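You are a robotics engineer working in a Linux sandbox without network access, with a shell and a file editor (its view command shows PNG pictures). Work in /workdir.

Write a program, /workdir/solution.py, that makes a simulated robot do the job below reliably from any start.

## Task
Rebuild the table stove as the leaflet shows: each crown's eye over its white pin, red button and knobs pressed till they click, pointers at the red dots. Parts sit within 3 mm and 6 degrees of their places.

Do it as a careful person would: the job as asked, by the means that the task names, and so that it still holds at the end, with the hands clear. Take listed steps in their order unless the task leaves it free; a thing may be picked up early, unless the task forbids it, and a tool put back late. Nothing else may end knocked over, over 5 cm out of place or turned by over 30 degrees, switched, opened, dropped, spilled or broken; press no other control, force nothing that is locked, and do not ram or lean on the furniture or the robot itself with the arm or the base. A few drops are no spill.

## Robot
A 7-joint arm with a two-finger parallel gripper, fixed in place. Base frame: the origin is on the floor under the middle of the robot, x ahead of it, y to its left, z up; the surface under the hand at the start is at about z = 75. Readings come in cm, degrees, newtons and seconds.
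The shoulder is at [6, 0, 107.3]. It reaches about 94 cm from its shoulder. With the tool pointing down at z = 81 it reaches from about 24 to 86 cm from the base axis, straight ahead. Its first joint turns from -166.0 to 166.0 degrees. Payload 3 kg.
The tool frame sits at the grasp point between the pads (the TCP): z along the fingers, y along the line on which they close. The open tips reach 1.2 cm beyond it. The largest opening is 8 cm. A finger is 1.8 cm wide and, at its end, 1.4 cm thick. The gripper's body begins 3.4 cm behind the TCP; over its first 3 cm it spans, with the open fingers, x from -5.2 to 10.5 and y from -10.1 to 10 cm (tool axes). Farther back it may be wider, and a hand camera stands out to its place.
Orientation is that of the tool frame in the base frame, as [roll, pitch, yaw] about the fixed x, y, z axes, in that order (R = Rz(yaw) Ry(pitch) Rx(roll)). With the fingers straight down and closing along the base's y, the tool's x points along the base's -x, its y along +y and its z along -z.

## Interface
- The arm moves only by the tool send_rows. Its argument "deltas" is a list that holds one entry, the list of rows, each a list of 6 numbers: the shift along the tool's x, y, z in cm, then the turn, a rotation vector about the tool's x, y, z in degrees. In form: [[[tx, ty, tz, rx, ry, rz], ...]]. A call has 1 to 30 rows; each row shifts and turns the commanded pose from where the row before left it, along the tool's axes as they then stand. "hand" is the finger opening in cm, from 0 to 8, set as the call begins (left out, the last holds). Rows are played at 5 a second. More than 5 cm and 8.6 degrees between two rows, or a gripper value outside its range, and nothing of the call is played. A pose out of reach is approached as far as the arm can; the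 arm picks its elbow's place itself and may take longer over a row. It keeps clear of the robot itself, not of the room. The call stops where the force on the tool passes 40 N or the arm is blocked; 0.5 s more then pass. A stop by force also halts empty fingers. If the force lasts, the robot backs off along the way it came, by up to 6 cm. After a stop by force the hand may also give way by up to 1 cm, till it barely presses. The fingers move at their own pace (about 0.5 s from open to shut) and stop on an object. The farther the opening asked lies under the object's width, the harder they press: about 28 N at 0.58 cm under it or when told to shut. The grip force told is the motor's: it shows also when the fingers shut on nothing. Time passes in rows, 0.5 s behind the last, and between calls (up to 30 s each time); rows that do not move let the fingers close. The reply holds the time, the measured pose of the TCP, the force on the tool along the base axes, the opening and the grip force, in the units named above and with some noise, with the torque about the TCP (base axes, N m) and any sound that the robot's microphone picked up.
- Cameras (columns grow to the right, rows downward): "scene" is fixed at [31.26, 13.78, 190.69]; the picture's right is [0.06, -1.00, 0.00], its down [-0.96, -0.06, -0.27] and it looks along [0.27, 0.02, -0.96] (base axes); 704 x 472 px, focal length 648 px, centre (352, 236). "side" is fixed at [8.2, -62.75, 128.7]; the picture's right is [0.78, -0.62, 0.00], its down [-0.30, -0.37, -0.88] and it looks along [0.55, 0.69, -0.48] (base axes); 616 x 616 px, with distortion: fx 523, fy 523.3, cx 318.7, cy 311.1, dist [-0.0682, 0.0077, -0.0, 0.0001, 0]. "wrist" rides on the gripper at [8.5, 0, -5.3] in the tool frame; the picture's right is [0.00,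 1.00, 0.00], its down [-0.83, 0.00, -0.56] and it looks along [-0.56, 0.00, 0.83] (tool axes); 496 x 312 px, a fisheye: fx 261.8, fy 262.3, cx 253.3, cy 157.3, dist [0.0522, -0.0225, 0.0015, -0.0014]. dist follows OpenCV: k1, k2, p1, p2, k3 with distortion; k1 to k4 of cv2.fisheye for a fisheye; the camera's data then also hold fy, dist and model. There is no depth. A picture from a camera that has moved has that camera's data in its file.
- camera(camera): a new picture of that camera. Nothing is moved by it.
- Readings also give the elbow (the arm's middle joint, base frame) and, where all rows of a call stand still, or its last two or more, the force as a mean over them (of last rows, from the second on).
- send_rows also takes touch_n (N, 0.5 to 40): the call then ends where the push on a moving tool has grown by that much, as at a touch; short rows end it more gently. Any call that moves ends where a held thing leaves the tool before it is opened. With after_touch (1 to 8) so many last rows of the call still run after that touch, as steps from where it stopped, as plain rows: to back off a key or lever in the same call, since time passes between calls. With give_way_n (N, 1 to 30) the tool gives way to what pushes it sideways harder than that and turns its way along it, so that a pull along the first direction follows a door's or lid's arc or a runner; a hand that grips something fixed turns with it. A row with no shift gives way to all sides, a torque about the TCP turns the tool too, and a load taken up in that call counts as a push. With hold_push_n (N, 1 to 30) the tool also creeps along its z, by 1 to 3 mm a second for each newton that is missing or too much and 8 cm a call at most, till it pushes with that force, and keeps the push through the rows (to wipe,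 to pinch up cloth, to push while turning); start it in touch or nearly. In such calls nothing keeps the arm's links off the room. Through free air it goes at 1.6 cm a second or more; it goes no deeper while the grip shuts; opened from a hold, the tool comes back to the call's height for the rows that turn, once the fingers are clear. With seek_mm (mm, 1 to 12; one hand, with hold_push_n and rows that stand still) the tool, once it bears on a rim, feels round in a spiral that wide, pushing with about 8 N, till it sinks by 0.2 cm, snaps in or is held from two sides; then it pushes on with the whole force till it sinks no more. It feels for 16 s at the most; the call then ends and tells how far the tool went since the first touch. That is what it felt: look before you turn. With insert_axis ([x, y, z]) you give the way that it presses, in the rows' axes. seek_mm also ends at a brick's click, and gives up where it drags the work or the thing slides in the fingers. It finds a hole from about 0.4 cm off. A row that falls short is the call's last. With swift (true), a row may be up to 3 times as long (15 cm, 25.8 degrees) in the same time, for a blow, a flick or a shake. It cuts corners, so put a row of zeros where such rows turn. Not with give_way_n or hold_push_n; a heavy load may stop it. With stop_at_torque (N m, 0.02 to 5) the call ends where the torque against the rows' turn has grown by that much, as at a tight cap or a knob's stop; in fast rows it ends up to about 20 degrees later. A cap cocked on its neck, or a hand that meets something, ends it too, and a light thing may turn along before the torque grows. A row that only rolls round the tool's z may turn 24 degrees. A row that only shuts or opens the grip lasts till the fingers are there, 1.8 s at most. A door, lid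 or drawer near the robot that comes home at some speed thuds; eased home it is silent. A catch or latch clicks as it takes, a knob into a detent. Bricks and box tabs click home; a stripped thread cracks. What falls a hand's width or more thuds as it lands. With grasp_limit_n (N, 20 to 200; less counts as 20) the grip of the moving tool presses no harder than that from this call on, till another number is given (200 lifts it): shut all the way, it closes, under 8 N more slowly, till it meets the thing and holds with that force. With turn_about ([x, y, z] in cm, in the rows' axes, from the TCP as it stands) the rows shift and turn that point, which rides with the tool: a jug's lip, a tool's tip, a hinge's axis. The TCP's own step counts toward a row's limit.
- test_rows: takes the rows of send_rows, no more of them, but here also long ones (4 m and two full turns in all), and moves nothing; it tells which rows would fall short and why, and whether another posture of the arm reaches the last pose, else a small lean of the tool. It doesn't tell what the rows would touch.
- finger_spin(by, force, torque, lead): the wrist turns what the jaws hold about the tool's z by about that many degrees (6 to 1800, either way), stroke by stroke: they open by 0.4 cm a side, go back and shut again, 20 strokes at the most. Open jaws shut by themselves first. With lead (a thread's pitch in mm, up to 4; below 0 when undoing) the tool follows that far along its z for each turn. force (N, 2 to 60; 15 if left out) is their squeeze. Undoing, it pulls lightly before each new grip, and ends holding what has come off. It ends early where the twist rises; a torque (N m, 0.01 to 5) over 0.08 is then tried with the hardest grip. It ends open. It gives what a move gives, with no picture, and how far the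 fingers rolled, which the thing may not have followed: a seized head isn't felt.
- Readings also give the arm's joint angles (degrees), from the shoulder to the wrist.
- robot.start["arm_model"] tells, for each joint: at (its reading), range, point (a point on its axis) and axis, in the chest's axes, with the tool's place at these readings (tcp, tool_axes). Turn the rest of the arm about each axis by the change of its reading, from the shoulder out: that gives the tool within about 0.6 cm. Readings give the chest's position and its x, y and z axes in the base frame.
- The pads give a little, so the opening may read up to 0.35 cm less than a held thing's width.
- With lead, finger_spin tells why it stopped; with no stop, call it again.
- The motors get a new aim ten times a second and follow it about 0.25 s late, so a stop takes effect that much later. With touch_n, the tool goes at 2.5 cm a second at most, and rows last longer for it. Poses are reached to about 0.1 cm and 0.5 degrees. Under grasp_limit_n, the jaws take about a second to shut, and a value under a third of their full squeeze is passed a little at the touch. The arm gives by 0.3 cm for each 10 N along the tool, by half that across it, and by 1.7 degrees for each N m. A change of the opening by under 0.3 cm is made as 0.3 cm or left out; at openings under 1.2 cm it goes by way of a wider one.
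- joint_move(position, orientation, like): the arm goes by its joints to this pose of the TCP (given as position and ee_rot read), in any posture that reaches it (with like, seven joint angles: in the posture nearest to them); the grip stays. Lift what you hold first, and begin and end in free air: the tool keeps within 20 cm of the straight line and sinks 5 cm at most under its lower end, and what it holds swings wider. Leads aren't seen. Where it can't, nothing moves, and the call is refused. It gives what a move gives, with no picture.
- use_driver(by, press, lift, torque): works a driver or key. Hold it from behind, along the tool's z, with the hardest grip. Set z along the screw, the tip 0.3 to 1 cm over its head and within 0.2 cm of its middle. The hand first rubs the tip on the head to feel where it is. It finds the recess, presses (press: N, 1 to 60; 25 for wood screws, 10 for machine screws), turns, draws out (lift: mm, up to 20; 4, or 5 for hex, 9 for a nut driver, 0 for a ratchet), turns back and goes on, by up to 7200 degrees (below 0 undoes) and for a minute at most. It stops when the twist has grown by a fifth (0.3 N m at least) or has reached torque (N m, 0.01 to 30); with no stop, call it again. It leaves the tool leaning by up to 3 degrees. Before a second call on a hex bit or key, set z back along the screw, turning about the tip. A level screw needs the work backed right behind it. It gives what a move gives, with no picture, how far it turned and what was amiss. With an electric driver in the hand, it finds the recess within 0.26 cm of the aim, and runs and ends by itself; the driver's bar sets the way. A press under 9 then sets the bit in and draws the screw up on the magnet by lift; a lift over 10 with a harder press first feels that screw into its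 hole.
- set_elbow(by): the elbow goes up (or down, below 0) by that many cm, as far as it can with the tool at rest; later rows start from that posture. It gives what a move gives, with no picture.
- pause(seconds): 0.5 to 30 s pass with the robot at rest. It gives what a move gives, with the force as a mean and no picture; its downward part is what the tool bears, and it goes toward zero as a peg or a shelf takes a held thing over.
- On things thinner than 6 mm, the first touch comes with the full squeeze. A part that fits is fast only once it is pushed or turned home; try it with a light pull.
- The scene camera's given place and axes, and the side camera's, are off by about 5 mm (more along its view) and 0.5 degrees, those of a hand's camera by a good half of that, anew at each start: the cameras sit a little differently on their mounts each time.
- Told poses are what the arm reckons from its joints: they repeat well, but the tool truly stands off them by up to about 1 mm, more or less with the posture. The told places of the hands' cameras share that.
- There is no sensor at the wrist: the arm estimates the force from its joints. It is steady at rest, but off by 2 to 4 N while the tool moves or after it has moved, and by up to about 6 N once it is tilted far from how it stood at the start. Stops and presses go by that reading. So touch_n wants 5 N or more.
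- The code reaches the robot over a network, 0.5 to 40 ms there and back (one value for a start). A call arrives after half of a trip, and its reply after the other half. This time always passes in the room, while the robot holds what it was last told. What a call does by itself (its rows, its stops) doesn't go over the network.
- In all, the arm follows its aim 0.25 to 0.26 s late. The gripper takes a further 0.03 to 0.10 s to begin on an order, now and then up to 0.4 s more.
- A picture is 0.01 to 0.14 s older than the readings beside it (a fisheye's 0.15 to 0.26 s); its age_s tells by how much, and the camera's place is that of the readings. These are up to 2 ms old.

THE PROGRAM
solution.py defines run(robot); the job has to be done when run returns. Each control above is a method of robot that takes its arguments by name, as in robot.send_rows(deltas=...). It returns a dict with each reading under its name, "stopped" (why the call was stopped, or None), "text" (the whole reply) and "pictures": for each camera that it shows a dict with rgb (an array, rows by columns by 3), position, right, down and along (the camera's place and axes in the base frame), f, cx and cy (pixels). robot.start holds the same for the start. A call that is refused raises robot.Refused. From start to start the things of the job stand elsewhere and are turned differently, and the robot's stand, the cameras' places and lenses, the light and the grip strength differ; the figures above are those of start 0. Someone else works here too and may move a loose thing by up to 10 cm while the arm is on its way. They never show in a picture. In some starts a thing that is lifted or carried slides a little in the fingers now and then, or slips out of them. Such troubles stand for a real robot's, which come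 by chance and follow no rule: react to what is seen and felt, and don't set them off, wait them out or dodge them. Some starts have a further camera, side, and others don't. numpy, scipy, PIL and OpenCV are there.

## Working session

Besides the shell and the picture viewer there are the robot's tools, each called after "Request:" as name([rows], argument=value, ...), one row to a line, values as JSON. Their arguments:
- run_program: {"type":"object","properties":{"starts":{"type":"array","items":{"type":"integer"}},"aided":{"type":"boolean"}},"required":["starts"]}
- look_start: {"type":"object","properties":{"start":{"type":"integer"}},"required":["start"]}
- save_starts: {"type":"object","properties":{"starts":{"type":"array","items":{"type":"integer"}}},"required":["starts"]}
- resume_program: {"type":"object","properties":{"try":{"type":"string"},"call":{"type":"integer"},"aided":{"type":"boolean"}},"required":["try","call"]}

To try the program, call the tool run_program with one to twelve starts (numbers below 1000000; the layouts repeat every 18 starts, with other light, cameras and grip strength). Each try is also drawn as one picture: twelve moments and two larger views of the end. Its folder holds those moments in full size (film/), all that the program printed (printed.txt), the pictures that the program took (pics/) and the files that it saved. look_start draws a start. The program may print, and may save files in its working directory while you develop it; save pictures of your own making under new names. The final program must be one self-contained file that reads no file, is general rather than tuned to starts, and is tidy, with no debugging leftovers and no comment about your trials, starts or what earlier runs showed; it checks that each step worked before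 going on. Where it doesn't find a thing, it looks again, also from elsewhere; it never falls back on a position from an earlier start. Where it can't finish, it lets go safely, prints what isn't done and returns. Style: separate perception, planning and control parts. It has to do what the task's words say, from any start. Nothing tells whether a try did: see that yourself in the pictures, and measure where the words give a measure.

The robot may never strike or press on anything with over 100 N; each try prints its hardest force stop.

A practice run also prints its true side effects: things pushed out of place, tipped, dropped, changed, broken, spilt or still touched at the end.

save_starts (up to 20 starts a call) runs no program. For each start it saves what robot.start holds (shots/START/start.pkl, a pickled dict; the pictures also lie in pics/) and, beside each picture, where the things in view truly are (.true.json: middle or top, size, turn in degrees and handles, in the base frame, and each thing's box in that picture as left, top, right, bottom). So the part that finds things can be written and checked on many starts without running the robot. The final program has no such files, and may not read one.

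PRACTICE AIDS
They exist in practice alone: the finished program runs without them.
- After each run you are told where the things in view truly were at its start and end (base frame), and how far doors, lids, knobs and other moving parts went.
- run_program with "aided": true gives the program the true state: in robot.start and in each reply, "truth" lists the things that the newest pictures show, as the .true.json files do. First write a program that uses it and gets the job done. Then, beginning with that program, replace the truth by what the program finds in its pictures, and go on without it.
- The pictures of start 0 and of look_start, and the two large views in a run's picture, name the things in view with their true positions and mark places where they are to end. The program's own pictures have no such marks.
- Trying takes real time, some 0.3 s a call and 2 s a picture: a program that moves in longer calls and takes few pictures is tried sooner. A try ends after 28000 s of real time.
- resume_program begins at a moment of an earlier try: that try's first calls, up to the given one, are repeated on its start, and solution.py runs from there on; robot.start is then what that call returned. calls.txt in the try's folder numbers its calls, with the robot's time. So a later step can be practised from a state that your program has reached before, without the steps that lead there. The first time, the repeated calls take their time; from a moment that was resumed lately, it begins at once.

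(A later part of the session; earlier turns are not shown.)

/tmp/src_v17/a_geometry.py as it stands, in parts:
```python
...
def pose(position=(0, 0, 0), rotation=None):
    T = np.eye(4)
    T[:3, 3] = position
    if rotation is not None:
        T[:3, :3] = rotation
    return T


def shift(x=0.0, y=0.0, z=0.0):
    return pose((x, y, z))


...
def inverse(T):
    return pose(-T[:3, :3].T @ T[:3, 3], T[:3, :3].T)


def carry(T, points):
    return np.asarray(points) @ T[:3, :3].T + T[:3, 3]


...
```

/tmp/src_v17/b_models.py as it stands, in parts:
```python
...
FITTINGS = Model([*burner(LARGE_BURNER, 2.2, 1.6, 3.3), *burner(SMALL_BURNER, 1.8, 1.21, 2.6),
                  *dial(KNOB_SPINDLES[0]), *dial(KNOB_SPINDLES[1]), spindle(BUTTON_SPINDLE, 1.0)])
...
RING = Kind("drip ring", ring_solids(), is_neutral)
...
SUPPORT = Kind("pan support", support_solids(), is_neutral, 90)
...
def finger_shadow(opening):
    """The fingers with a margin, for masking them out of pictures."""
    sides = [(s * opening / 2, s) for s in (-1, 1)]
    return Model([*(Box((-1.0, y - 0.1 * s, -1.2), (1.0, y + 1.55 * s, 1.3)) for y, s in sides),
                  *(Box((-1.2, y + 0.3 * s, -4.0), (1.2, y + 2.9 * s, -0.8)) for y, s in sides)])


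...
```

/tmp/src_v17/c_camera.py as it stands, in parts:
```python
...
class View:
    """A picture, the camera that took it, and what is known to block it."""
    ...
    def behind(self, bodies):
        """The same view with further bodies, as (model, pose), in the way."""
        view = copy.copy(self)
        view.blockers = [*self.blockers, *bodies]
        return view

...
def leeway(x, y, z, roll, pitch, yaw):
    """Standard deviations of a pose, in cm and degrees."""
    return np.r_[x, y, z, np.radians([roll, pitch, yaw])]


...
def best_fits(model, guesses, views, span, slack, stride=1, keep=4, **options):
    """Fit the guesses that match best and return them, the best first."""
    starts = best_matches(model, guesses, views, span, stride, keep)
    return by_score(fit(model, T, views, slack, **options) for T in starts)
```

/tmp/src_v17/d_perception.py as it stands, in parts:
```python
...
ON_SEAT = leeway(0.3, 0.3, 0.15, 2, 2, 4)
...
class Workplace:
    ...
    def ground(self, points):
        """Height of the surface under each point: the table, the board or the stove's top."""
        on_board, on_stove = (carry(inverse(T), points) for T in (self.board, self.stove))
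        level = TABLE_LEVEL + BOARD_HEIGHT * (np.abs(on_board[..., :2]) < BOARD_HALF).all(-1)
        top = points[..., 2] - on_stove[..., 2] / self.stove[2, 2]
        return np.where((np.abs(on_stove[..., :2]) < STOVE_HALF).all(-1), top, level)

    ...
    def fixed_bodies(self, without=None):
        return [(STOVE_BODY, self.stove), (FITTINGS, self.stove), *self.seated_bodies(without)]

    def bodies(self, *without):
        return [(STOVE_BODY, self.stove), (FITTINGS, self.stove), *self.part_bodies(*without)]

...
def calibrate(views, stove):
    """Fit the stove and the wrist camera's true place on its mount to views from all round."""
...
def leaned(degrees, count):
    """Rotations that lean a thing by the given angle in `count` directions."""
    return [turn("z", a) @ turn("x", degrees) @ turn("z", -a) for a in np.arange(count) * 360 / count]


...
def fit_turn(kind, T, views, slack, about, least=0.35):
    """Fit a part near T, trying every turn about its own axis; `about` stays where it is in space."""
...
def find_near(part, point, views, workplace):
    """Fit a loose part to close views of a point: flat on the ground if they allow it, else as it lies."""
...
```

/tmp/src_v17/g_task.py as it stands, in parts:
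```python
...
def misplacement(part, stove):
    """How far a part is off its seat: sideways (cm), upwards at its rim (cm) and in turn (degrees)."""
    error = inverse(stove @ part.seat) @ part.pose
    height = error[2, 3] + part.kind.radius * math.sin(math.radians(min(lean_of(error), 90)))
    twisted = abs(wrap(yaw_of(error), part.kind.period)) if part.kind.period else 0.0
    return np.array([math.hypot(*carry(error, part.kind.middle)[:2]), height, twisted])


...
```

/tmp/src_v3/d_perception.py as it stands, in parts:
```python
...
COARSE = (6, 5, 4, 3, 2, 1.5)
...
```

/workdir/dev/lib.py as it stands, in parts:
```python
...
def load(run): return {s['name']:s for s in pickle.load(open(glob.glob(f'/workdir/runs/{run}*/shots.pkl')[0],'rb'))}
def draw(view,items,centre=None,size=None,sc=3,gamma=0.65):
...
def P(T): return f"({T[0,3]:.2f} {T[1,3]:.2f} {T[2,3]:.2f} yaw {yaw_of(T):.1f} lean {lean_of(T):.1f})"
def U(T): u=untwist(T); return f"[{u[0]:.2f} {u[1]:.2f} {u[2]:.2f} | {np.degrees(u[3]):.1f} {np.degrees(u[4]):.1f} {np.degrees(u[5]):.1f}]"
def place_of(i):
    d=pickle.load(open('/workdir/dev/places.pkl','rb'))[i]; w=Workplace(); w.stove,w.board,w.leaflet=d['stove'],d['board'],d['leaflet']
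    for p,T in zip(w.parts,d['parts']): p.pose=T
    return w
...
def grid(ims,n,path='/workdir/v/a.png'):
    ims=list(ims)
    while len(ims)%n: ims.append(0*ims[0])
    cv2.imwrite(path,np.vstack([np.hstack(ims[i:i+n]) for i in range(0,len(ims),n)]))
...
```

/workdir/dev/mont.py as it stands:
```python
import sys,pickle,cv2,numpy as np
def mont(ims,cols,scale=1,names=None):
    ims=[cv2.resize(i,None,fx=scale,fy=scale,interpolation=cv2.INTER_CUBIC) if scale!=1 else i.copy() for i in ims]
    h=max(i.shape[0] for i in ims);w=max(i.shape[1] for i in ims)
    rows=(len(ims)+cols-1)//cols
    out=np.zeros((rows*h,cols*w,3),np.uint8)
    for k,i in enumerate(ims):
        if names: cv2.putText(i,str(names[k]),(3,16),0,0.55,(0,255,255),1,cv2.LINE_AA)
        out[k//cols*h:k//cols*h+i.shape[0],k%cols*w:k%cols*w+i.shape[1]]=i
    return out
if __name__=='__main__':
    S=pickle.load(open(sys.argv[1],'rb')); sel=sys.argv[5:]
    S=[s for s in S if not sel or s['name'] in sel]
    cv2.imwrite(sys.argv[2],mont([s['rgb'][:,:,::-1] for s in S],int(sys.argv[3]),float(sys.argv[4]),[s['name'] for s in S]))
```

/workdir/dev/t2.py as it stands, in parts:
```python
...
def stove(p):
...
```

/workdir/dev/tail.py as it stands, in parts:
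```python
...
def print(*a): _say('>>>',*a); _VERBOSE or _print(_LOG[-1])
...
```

View /tmp/s262.png

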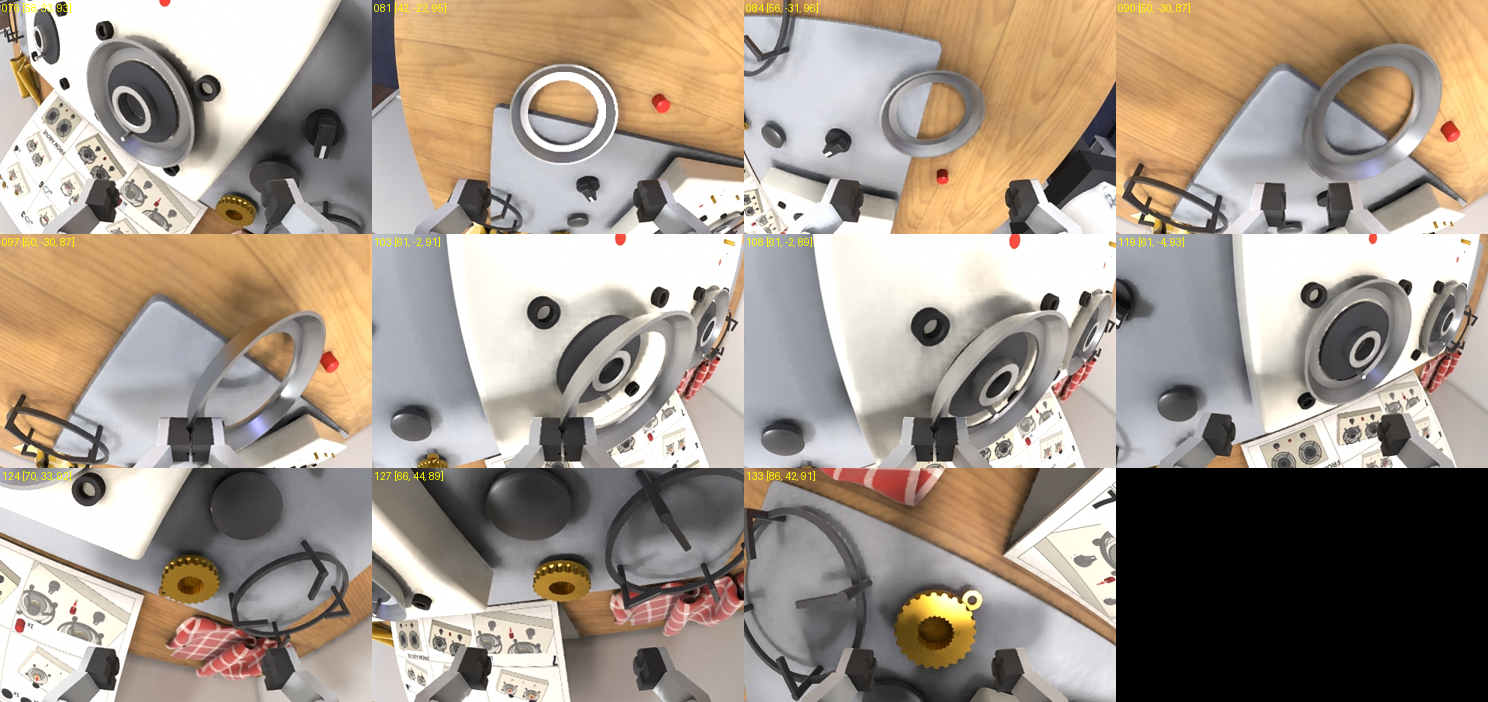

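View /workdir/runs/079_start252/film.png

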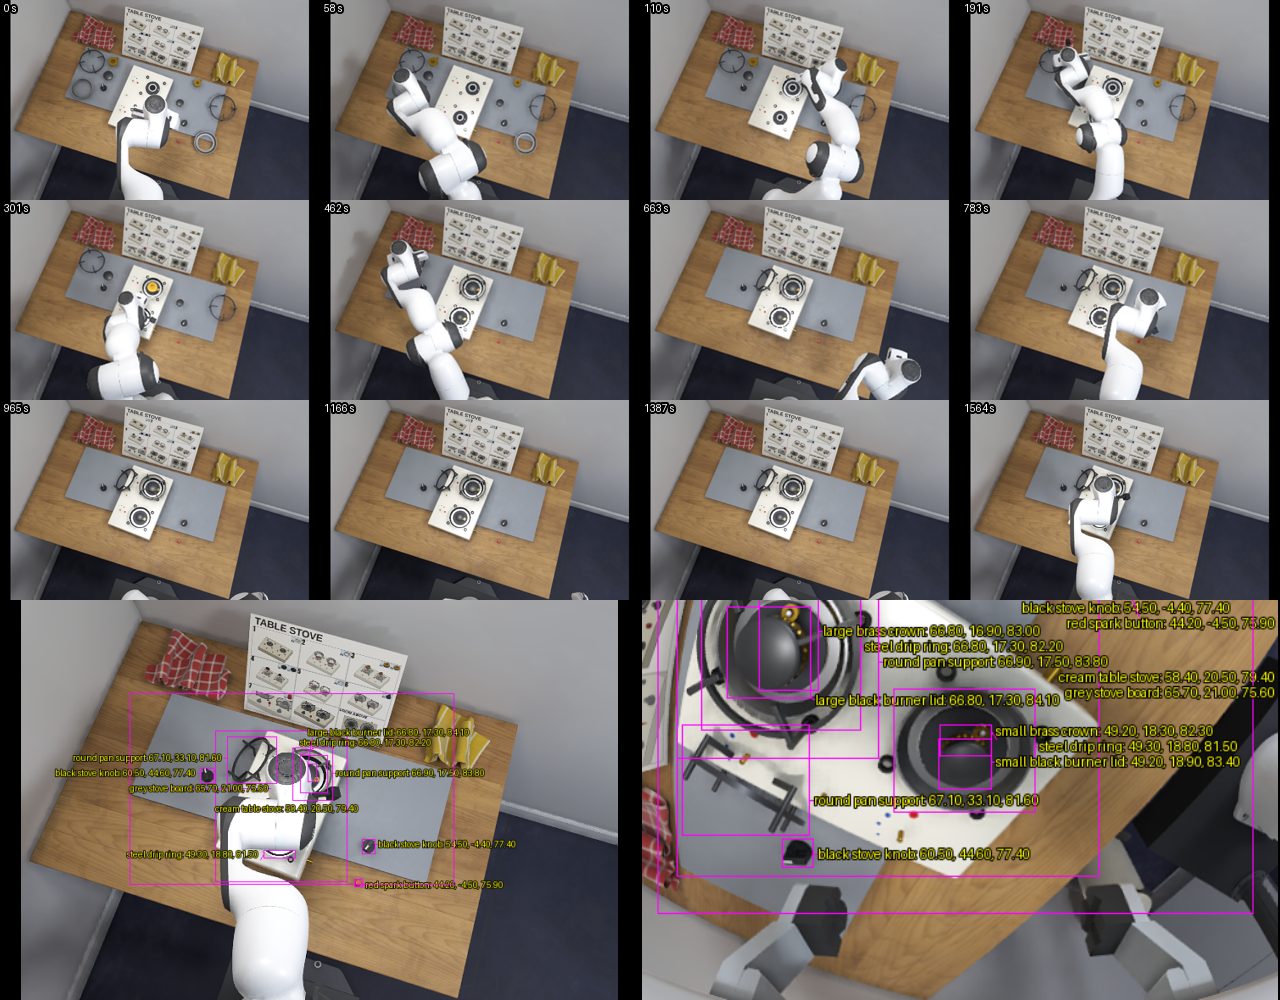

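```bash
cd /workdir; export OMP_NUM_THREADS=1 OPENBLAS_NUM_THREADS=1; grep -n "def standing_guesses" -A14 src/d_perception.py; grep -n "def tumbled_guesses" -A22 src/d_perception.py; grep -n "def identify" -A22 src/d_perception.py;  grep -n "def best_matches" -A22 src/*.py | cut -d- -f3-; grep -n "def admits" -A16 src/d_perception.py; grep -n "def candidates" -A26 src/d_perception.py; grep -n "def pile_height" -A8 src/d_perception.py; grep -n "    def note" -A12 src/d_perception.py
cat > dev/t133.py <<'E'
exec(open('dev/lib.py').read())
d='runs/079_start262/pics/'
def V(n,c=None):
    j=json.load(open(d+f'{n:03d}_wrist.json')); j['rgb']=cv2.imread(d+f'{n:03d}_wrist.png')[:,:,::-1]; return View(j,c)
vs=[V(n) for n in (4,8,11,16,20,24)]
w=place_of(10)
r=best_fits(FITTINGS,[w.stove],vs,3.0,leeway(1,1,1,2,2,3),2,reaches=COARSE)[0]
S0,corr=calibrate(vs,r.pose); w.stove=S0
mount=shift(8.5,0,-5.3)@pose(rotation=np.array([[0,1,0],[-0.8261,0,-0.5635],[-0.5635,0,0.8261]]).T)
ims=[]
for k,ns,nseat in ((0,[76],0),(1,[119],1),(1,[210],3),(1,[213],3),(1,[216],3),(1,[226],4),(1,[210,213,216],3),(1,[522,525,528],11),(0,[522,525,528],11)):
    for i,q in enumerate(w.parts): q.seated=i<nseat; q.pose=w.stove@q.seat if i<nseat else None
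    p=w.parts[k]
    views=[V(n,corr) for n in ns]; views=[v.behind([(finger_shadow(8.0),v.told@inverse(mount))]).behind(w.bodies(p)) for v in views]
    f=fit_turn(p.kind,w.stove@p.seat,views,ON_SEAT,pose(p.kind.middle),0.15); p.pose=f.pose
    print(k,ns,round(f.score,2),np.round(misplacement(p,w.stove),2),U(inverse(w.stove@p.seat)@f.pose))
    if ns in([76],[119],[226]): ims.append(draw(views[0],[(RING.model,f.pose)],f.pose[:3,3],230,3))
grid(ims,3,'/tmp/r262.png')
E
python3 dev/t133.py; python3 - <<'E'
import glob,re,numpy as np
R={}
for f in sorted(glob.glob('runs/0[5-7]*/log.txt')):
    for m in re.finditer(r'sits_well (\w+) drip ring (\w+) (\d)v \[(.*?)\] sight (\S+)',open(f).read()):
        u=np.array(m.group(4).replace('|','').split(),float); lean=np.hypot(u[3],u[4])
        R.setdefault(m.group(3),[]).append((np.hypot(u[0],u[1]),u[2]+5.965*np.sin(np.radians(lean)),lean,m.group(2)=='True'))
for k,v in R.items():
    v=np.array(v); print(k,len(v),'ok',v[:,3].mean().round(2),[np.percentile(v[:,i],[50,75,90,95,99]).round(2).tolist() for i in range(3)])
E
```

```text
347:def standing_guesses(kind, point, ground):
348-    """Upright poses at a point; wide parts may hang over an edge."""
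349-    around = point + kind.radius * 0.8 * np.array([T[:3, 0] for T in QUARTERS])
350-    level = np.median(np.r_[ground(around), ground(point)])
351-    leans = [np.eye(4), *leaned(6, 6), *leaned(12, 8)] if kind.wide else [np.eye(4)]
352-    return [shift(*point[:2], level + kind.middle[2]) @ lean @ pose(-kind.middle) for lean in leans]
353-
354-
355-def tumbled_guesses(kind, point, ground):
356-    """Poses at a point that lean, lie or stand on their head; wide parts only lean."""
357-    guesses = []
358-    for degrees in range(0, 41, 8) if kind.wide else range(0, 181, 18):
359-        for lean in leaned(degrees, max(1, round(kind.radius ** 0.5 * 15 * math.sin(math.radians(degrees))))):
360-            T = lean @ pose(-kind.middle)
361-            guesses.append(shift(*point[:2], ground(point) - carry(T, kind.cloud)[:, 2].min()) @ T)
355:def tumbled_guesses(kind, point, ground):
356-    """Poses at a point that lean, lie or stand on their head; wide parts only lean."""
357-    guesses = []
358-    for degrees in range(0, 41, 8) if kind.wide else range(0, 181, 18):
359-        for lean in leaned(degrees, max(1, round(kind.radius ** 0.5 * 15 * math.sin(math.radians(degrees))))):
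360-            T = lean @ pose(-kind.middle)
361-            guesses.append(shift(*point[:2], ground(point) - carry(T, kind.cloud)[:, 2].min()) @ T)
362-    return guesses
363-
364-
365-def marks_seen(kind, T, views):
366-    """From 0 to 1: how surely the marks that show a part's turn are where T puts them."""
367-    return rate(kind.marks, T, [view.behind([(kind.core, T)]) for view in views], 0.5) if kind.marks else 1.0
368-
369-
370-def hole_seen(T, views):
371-    """How surely the button's dark hole shows at the foot of pose T, or not at its top; below 0 if the reverse."""
372-    circles = np.multiply.outer((0.1, 0.25, 0.55), [turn("z", angle)[:3, 0] for angle in range(0, 360, 20)])
373-    total = 0.0
374-    for view, (end, sign) in itertools.product(views, ((T @ turn("x", 180), 1), (T @ BUTTON_TOP, -1))):
375-        facing = unit(view.eye - end[:3, 3]) @ end[:3, 2] - 0.25
376-        if facing > 0 and view.sees(carry(end, circles[2])).all():
377-            red = sample(view.rgb[:, :, 0], view.project(carry(end, circles)))
423:def identify(kind, guesses, views, credit, span, slack, keep=3, stride=1):
424-    """Fit a part near the guesses: first its round core, then its turn; `credit` weighs each pose."""
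425-    if kind is KNOB:
426-        guesses = [T @ turn("z", yaw) for T in guesses for yaw in range(0, 180, 15 if len(guesses) < 9 else 30)]
427-    about = pose(kind.middle)
428-    fits = best_fits(kind.model if kind is KNOB else kind.core, guesses, views, span, slack, stride, keep, about=about)
429-    if kind.marks:
430-        fits.sort(key=lambda f: -f.score * credit(f.pose))
431-        fits = [fit_turn(kind, f.pose, views, slack, about) for f in fits[:1 + keep // 4]]
432-    return by_score(f._replace(score=f.score * credit(f.pose)) for f in fits)[0]
433-
434-
435-def likely_points(kind, view, workplace, count):
436-    """Where a picture is most like a kind of part, by its outline and its colour."""
437-    tile, peaks = 0.2 * view.focal[0], []
438-    for centre in itertools.product(*(size * spread(size, 0.9 * tile) for size in view.rgb.shape[1::-1])):
439-        spot = workplace.onto_ground(view, centre, 0.0)
440-        span = 0.55 * tile * view.pixel_size(spot)
441-        if workplace.on_table(spot, span):
442-            peaks += match(kind.core, pose(spot), view, span, peaks=8)
443-    rated = []
444-    for T, score in by_score(peaks):
445-        point = workplace.onto_ground(view, view.project(carry(T, kind.middle)), kind.middle[2])
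src/c_camera.py:247:def best_matches(model, guesses, views, span, stride, keep):
    """Match each guess in all views and return the most promising places in space."""
    matched = []
    for guess in guesses:
        matches = [match(model, guess, view, span, stride)[0] for view in views]
        matched.append(Fit(pose(triangulate(matches, views), guess[:3, :3]), sum(m.score for m in matches)))
    return [T for T, _ in by_score(matched)[:keep]]


def best_fits(model, guesses, views, span, slack, stride=1, keep=4, **options):
    """Fit the guesses that match best and return them, the best first."""
    starts = best_matches(model, guesses, views, span, stride, keep)
    return by_score(fit(model, T, views, slack, **options) for T in starts)
73:    def admits(self, kind, T):
74-        """From 0 to 1: whether a part can be at this pose without sticking in something."""
75-        points = carry(T, kind.cloud[::3])
76-        depth = -min(model.distance(carry(inverse(B), points), 0.1).min()
77-                     for model, B in [(TABLE_MIDDLE, self.board), (BOARD, self.board), *self.fixed_bodies()])
78-        return np.interp(depth, (0.35, 1.2), (1.0, 0.3))
79-
80-    def flat_on_ground(self, T):
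81-        """The pose nearest to T that stands flat on the surface under it."""
82-        slope = self.stove if self.on_stove(T[:3, 3]) else np.eye(4)
83-        return pose((*T[:2, 3], self.ground(T[:3, 3])), slope[:3, :3]) @ turn("z", yaw_of(inverse(slope) @ T))
84-
85-    def onto_ground(self, view, pixel, height):
86-        """Where the line of sight through a pixel first comes to `height` over the ground."""
87-        levels = np.arange(TABLE_LEVEL + 9, TABLE_LEVEL - 0.2, -0.1) + height
88-        ray = view.at_level(pixel, levels[:, None])
89-        return ray[np.argmax(levels <= self.ground(ray) + height)]
160:    def candidates(self, part, view):
161-        """Points in a picture that are worth a close look when a part is missing, the best first."""
162-        kind, others = part.kind, [p for p in self.parts if p.seated or p.kind is not part.kind]
163-        rated = [(f.score, carry(f.pose, kind.middle)) for f in sightings(kind, view, self, 8) if f.score > FAINT]
164-        known = [(FITTINGS, self.stove), *((p.kind.model, p.pose) for p in others if p.pose is not None)]
165-        rated += [(CONVINCING, point) for point in patches(kind, view, self, known)]
166-        points = [point for _, point in sorted(rated, key=lambda entry: -entry[0])
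167-                  if not any(p.overlaps(kind, point) and p.kind is kind for p in others)]
168-        return sorted(distinct(points, 2.0), key=lambda point: any(p.overlaps(kind, point) for p in self.mates(part)))
169-
170-
171-def distinct(points, apart):
172-    kept = []
173-    for point in points:
174-        if all(np.linalg.norm(point - other) > apart for other in kept):
175-            kept.append(point)
176-    return kept
177-
178-
179-# ---- the stove, the board and the leaflet ---------------------------------------
180-
181-def find_stove(view, seated=()):
182-    """Search a whole picture for the stove with the solids of its seated parts."""
183-    middle = view.at_level(view.centre, TABLE_LEVEL + BOARD_HEIGHT + STOVE_HEIGHT)
184-    guesses = [pose(middle) @ turn("z", yaw) for yaw in range(0, 360, 6)]
185-    span = 0.4 * np.linalg.norm(middle - view.eye)
186-    sketch, fittings = (Model([*model.solids, *seated]) for model in (STOVE_SKETCH, FITTINGS))
67:    def pile_height(self, point, radius):
68-        """How high the fittings and the seated parts stand over the ground around a point."""
69-        points = np.vstack([carry(T, cloud_of(model, 0.35)) for model, T in self.fixed_bodies()[1:]])
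70-        near = np.linalg.norm(points[:, :2] - point[:2], axis=1) < radius
71-        return (points[near, 2] - self.ground(point)).max(initial=0.0)
72-
73-    def admits(self, kind, T):
74-        """From 0 to 1: whether a part can be at this pose without sticking in something."""
75-        points = carry(T, kind.cloud[::3])
50:    def note(self, part, T):
51-        """Put a part down as seen at T, where no other loose part can be."""
52-        for other in self.parts:
53-            if not other.seated and other.overlaps(part.kind, carry(T, part.kind.middle)):
54-                other.pose = None
55-        part.pose = T
56-
57-    def ground(self, points):
58-        """Height of the surface under each point: the table, the board or the stove's top."""
59-        on_board, on_stove = (carry(inverse(T), points) for T in (self.board, self.stove))
60-        level = TABLE_LEVEL + BOARD_HEIGHT * (np.abs(on_board[..., :2]) < BOARD_HALF).all(-1)
61-        top = points[..., 2] - on_stove[..., 2] / self.stove[2, 2]
62-        return np.where((np.abs(on_stove[..., :2]) < STOVE_HALF).all(-1), top, level)
0 [76] 0.76 [ 0.07 -0.08  0.  ] [-0.04 -0.06 -0.08 | 0.0 0.0 0.0]
1 [119] 0.63 [0.12 0.28 0.  ] [-0.09 0.13 0.04 | 1.7 1.6 0.0]
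1 [210] 0.0 [0. 0. 0.] [0.00 0.00 0.00 | 0.0 -0.0 0.0]
1 [213] 0.35 [0.07 0.17 0.  ] [-0.01 -0.09 -0.01 | -1.6 0.4 -0.1]
1 [216] 0.24 [0.13 0.1  0.  ] [0.00 -0.14 0.01 | -0.9 0.3 -0.0]
1 [226] 0.46 [0.12 0.14 0.  ] [-0.06 -0.10 -0.04 | -1.2 -1.3 -0.0]
1 [210, 213, 216] 0.29 [0.1  0.14 0.  ] [-0.01 -0.12 -0.00 | -1.3 0.2 -0.0]
1 [522, 525, 528] 0.72 [0.24 0.43 0.  ] [0.13 -0.16 0.16 | 2.4 1.0 -0.0]
0 [522, 525, 528] 0.68 [ 0.13 -0.02  0.  ] [-0.10 -0.09 -0.04 | -0.0 -0.2 -0.0]
1 174 ok 1.0 [[0.07, 0.09, 0.11, 0.13, 0.18], [-0.08, -0.07, -0.06, -0.06, -0.05], [0.1, 0.14, 0.14, 0.21, 0.22]]
3 322 ok 0.98 [[0.09, 0.12, 0.15, 0.17, 0.18], [-0.05, -0.04, -0.01, 0.01, 0.12], [0.22, 0.36, 0.51, 0.64, 1.35]]
```

View /tmp/r262.png

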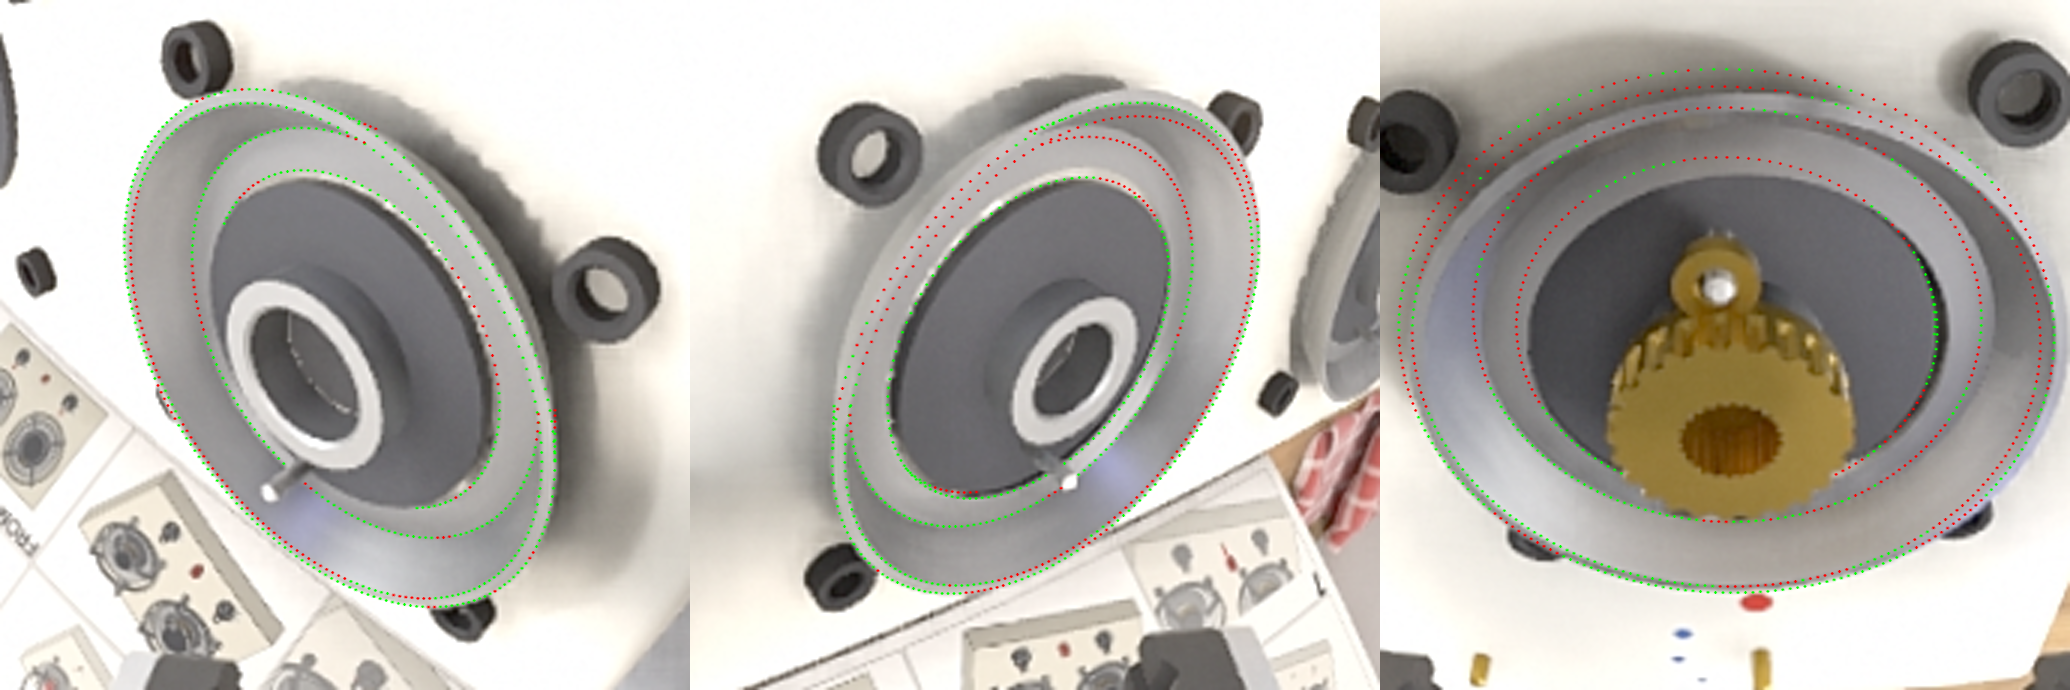

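```bash
cd /workdir; export OMP_NUM_THREADS=1 OPENBLAS_NUM_THREADS=1; python3 - <<'E'
import glob,re,numpy as np
for f in sorted(glob.glob('runs/0[5-7]*/log.txt')):
    for m in re.finditer(r'(#\d+) \S+ sits_well (\w+) drip ring (\w+) (\d)v \[(.*?)\] sight (\S+)',open(f).read()):
        u=np.array(m.group(5).replace('|','').split(),float); lean=np.hypot(u[3],u[4]); h=u[2]+5.965*np.sin(np.radians(lean))
        if h>0.06: print(f.split('/')[1],m.group(1),m.group(3),m.group(4),round(h,2),m.group(6))
E
cat > dev/t134.py <<'E'
exec(open('dev/lib.py').read())
d='runs/079_start252/pics/'
def V(n,c=None):
    j=json.load(open(d+f'{n:03d}_wrist.json')); j['rgb']=cv2.imread(d+f'{n:03d}_wrist.png')[:,:,::-1]; return View(j,c)
N=sorted(int(os.path.basename(f)[:3]) for f in glob.glob(d+'*_wrist.png'))
vs=[V(n) for n in N[1:7]]
w=place_of(0)
r=best_fits(FITTINGS,[w.stove],vs,3.0,leeway(1,1,1,2,2,3),2,reaches=COARSE)[0]
S0,corr=calibrate(vs,r.pose); w.stove=S0
pickle.dump((S0,corr),open('/tmp/c252.pkl','wb'))
mount=shift(8.5,0,-5.3)@pose(rotation=np.array([[0,1,0],[-0.8261,0,-0.5635],[-0.5635,0,0.8261]]).T)
for i,q in enumerate(w.parts):
    if i<7: q.seated=True; q.pose=w.stove@q.seat
p=w.parts[7]; true=np.array([67.1,33.1,81.6])
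near=[]
for n in N:
    if n>365:
        v=V(n); tool=v.told@inverse(mount); aim=carry(v.told,(0,-1,17+7.25))
        if np.linalg.norm(aim-true)<12: near.append((n,np.round(aim,1)))
print(near[:14])
def tumbled_guesses(kind, point, ground):
    guesses = []
    for degrees in range(0, 73, 8) if kind.wide else range(0, 181, 18):
        for lean in leaned(degrees, max(1, round(kind.radius ** 0.5 * 15 * math.sin(math.radians(degrees))))):
            T = lean @ pose(-kind.middle)
            guesses.append(shift(*point[:2], ground(point) - carry(T, kind.cloud)[:, 2].min()) @ T)
    return guesses
ims=[]
for (a,pt),(b,pt2) in zip(near[:8],near[1:9]):
    if np.linalg.norm(pt-pt2)>0.6: continue
    views=[V(n,corr) for n in (a,b)]; views=[v.behind([(finger_shadow(8.0),v.told@inverse(mount))]).behind(w.fixed_bodies(p)) for v in views]
    p.pose=None; t=time.time(); f=find_near(p,pt,views,w); print(a,b,pt,round(f.score,2),P(f.pose),np.round(carry(f.pose,SUPPORT.middle),1),round(time.time()-t,1),'s',flush=True)
    ims+= [draw(v,[(SUPPORT.model,f.pose)],None,None,1) for v in views]
grid(ims,4,'/tmp/r252.png')
E
timeout 120 python3 dev/t134.py
```

```text
061_start55 #702 True 3 0.13 0.80
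062_start38 #589 True 3 0.1 0.81
062_start38 #589 True 3 0.13 0.80
064_start125 #461 True 3 0.08 0.76
067_start187 #729 True 3 0.23 0.83
069_start203 #359 True 3 0.09 0.81
071_start217 #234 True 3 0.18 0.85
071_start217 #627 True 3 0.09 0.75
[(371, array([60.9, 32.6, 83.4])), (374, array([60.9, 32.6, 83.3])), (426, array([68.6, 27. , 83.8])), (429, array([68.6, 26.9, 83.7])), (479, array([70.2, 36.4, 79.9])), (482, array([70.2, 36.4, 80.1])), (576, array([67.3, 34.7, 81.3])), (579, array([67.2, 34.6, 81.2]))]
371 374 [60.9 32.6 83.4] 0.56 (67.05 31.93 80.33 yaw -6.0 lean 44.4) [67.2 33.3 81.8] 2.7 s
426 429 [68.6 27.  83.8] 0.07 (67.85 26.87 83.22 yaw -2.1 lean 12.7) [67.9 27.3 85.2] 9.0 s
479 482 [70.2 36.4 79.9] 0.11 (67.47 34.77 83.26 yaw -0.8 lean 10.6) [67.3 35.1 85.2] 8.0 s
576 579 [67.3 34.7 81.3] 0.12 (66.00 29.95 81.30 yaw 4.1 lean 22.6) [65.8 30.7 83.2] 7.5 s
```

View /tmp/r252.png

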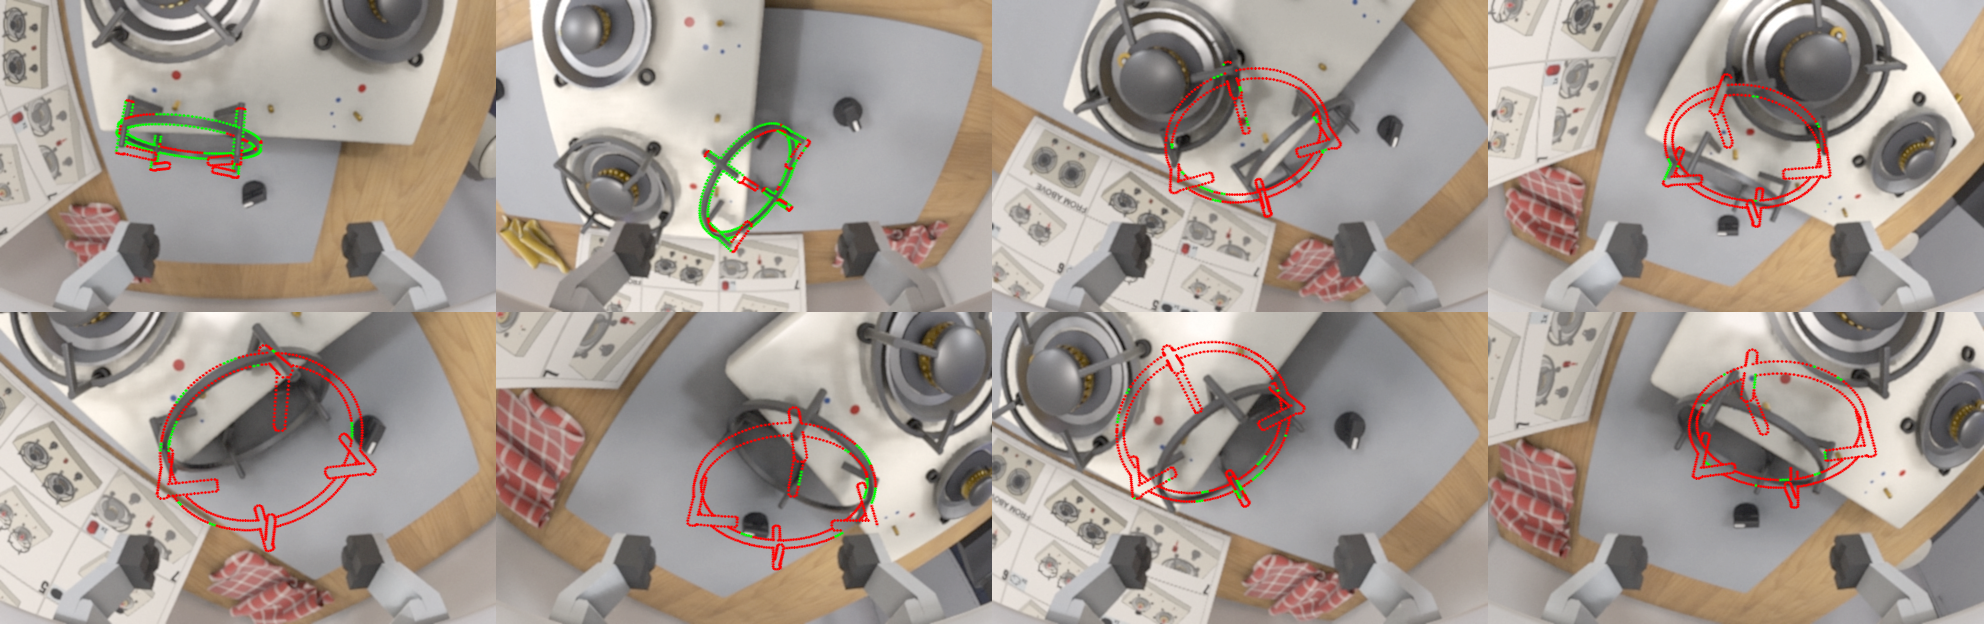

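```bash
cd /workdir; cmp solution.py /tmp/solution_v17.py && echo same; wc -l solution.py; grep -n "def sits_well" -A48 src/g_task.py; grep -n "sits_well" src/*.py; cat dev/mk245.py; cat build.sh
```

```text
same
2601 solution.py
394:    def sits_well(self, part, views, limits):
395-        """Judge from pictures whether a part is on its seat, its marks included."""
396-        kind, views = part.kind, [view.behind(self.place.bodies(part)) for view in views]
397-        found = fit_turn(kind, self.place.stove @ part.seat, views, ON_SEAT, pose(kind.middle), 0.15)
398-        if (found.score < CREDIBLE or marks_seen(kind, found.pose, views) < FAINT
399-                or wrong_side_up(kind, found.pose, views)):
400-            return False
401-        part.pose = found.pose
402-        return bool((misplacement(part, self.place.stove) < limits).all())
403-
404-    def passes_close_look(self, part, limits):
405-        middle = carry(self.place.stove @ part.seat, part.kind.middle)
406-        views = self.views_of(middle, 17 + part.kind.radius, (0, 0, 0))
407-        return self.track_stove(views, part.seat) and self.sits_well(part, views, limits)
408-
409-    def is_home(self, part):
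410-        """Whether a part that counts as loose is on its seat after all, as when it fell onto it."""
411-        near = (misplacement(part, self.place.stove) < 2 * np.array(ON_CLOSE_LOOK)).all()
412-        return near and (part.clicked or part.kind not in CLICKING) and self.passes_close_look(part, ON_CLOSE_LOOK)
413-
414-    def verify(self, part):
415-        """Check the seating from where the hand is and, in doubt, from more sides."""
416-        self.arm.grip(8.0)
417-        views = [self.cameras.wrist()]
418-        return (self.track_stove(views, part.seat) and self.sits_well(part, views, AT_A_GLANCE)
419-                or self.passes_close_look(part, ON_CLOSE_LOOK))
420-
421-    def inspect(self):
422-        """Look the stove over; a part that no longer sits right counts as loose again."""
423-        for _ in range(2):
424-            views = self.views_of(self.place.stove[:3, 3], 28, (0, 0, 0))
425-            if self.track_stove(views):
426-                break
427-            self.survey()
428-        else:
429-            raise Setback("the stove is not to be seen")
430-        for part in reversed(self.place.parts):
431-            if part.seated and share_in_sight(part.kind.model, part.pose,
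432-                                              [view.behind(self.place.bodies(part)) for view in views]) > 0.3:
433-                part.seated = self.sits_well(part, views, ON_INSPECTION) or self.passes_close_look(part, ON_INSPECTION)
434-        self.disturbed = False
435-
436-    # ---- a cloth that clings to a pan support --------------------------------------
437-
438-    def look_at_cloth(self, point):
439-        """The points covered by the cloth near a point, from a picture that has it in the middle."""
440-        cloth = None
441-        for tilt in (12, 0, 24):
442-            for view in self.views_of(point, 48, (tilt,)):
src/g_task.py:394:    def sits_well(self, part, views, limits):
src/g_task.py:407:        return self.track_stove(views, part.seat) and self.sits_well(part, views, limits)
src/g_task.py:418:        return (self.track_stove(views, part.seat) and self.sits_well(part, views, AT_A_GLANCE)
src/g_task.py:433:                part.seated = self.sits_well(part, views, ON_INSPECTION) or self.passes_close_look(part, ON_INSPECTION)
exec(open('dev/lib.py').read())
import base64,subprocess
d='runs/077_start245/pics/'
def V(n,c=None):
    j=json.load(open(d+f'{n:03d}_wrist.json')); j['rgb']=cv2.imread(d+f'{n:03d}_wrist.png')[:,:,::-1]; return View(j,c)
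vs=[V(n) for n in (5,9,12,16,20,24)]
g=shift(41.7,47.8,81.2)@turn('z',-122)
r=best_fits(FITTINGS,[g,g@turn('y',-2.3),g@turn('y',2.3)],vs,3.0,leeway(1,1,1,2,2,3),2,reaches=COARSE)[0]
S0,corr=calibrate(vs,r.pose); w=place_of(11); print(P(w.stove),P(S0),P(w.board))
s=dict(stove=S0,board=w.board,leaflet=w.leaflet,corr=corr,parts=[p.pose for p in w.parts])
subprocess.run(['./build.sh','dev'])
open('solution.py','a').write(f'''
import base64
_S=pickle.loads(base64.b64decode({base64.b64encode(pickle.dumps(s))!r}))
def _run(robot):
    a=Arm.__new__(Arm); a.robot=robot; a.state=robot.start; a.shoulder=np.array([6,0,107.3]); a.opening=0.0; a.clicks=0
    c=Cameras.__new__(Cameras); c.robot=robot; c.arm=a; c.corrections={{}}; c.mount=inverse(a.pose)@c.view('wrist').told; c.corrections['wrist']=_S['corr']
    A0,C0,V0=Arm,Cameras,View; g=globals(); g['Arm']=lambda r:a; g['Cameras']=lambda r,x:c; g['View']=lambda p:None
    class R: start={{'pictures':{{'scene':None}}}}
    j=Job(R); g['Arm'],g['Cameras'],g['View']=A0,C0,V0
    w=j.place; w.stove,w.board,w.leaflet=_S['stove'],_S['board'],_S['leaflet']
    for k,(p,T) in enumerate(zip(w.parts,_S['parts'])): p.pose,p.seated=(w.stove@p.seat,True) if k<7 else (T,False)
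    p=j.held=w.parts[7]
    j.grasp=GRASPS[SUPPORT][6]._replace(hold=twist(np.r_[4.64,4.64,4.43,np.radians([-8.0,18.8,45.0])])@DOWN)
    p.pose=a.pose@inverse(j.grasp.hold); j.goal=nearest_twin(SUPPORT,w.stove@p.seat,p.pose)
    try:
        j.line_up(p); _print('lined up',_desc(a.pose)); ok=j.insert(p); _print('insert',ok)
        if ok: j.release(); p.seated=j.verify(p)
        else: j.let_go()
    except Setback as e: _print('setback',e); j.let_go()
    for _ in range(3):
        if not p.seated:
            try: j.advance(p)
            except Setback as e: _print('setback',e); j.let_go()
    _print('seated',p.seated,_P(w.stove)); j.park()
''')
#!/bin/bash
cd /workdir
python - "$@" <<'P'
import glob,sys
parts=[open(f).read().strip('\n') for f in sorted(glob.glob('src/*.py'))]
if len(sys.argv)>1: parts.append(open('dev/tail.py').read())
open('solution.py','w').write('\n\n\n'.join(parts)+'\n')
P
python -c "
import time;t=time.time()
import solution;print('import',round(time.time()-t,1))"
```

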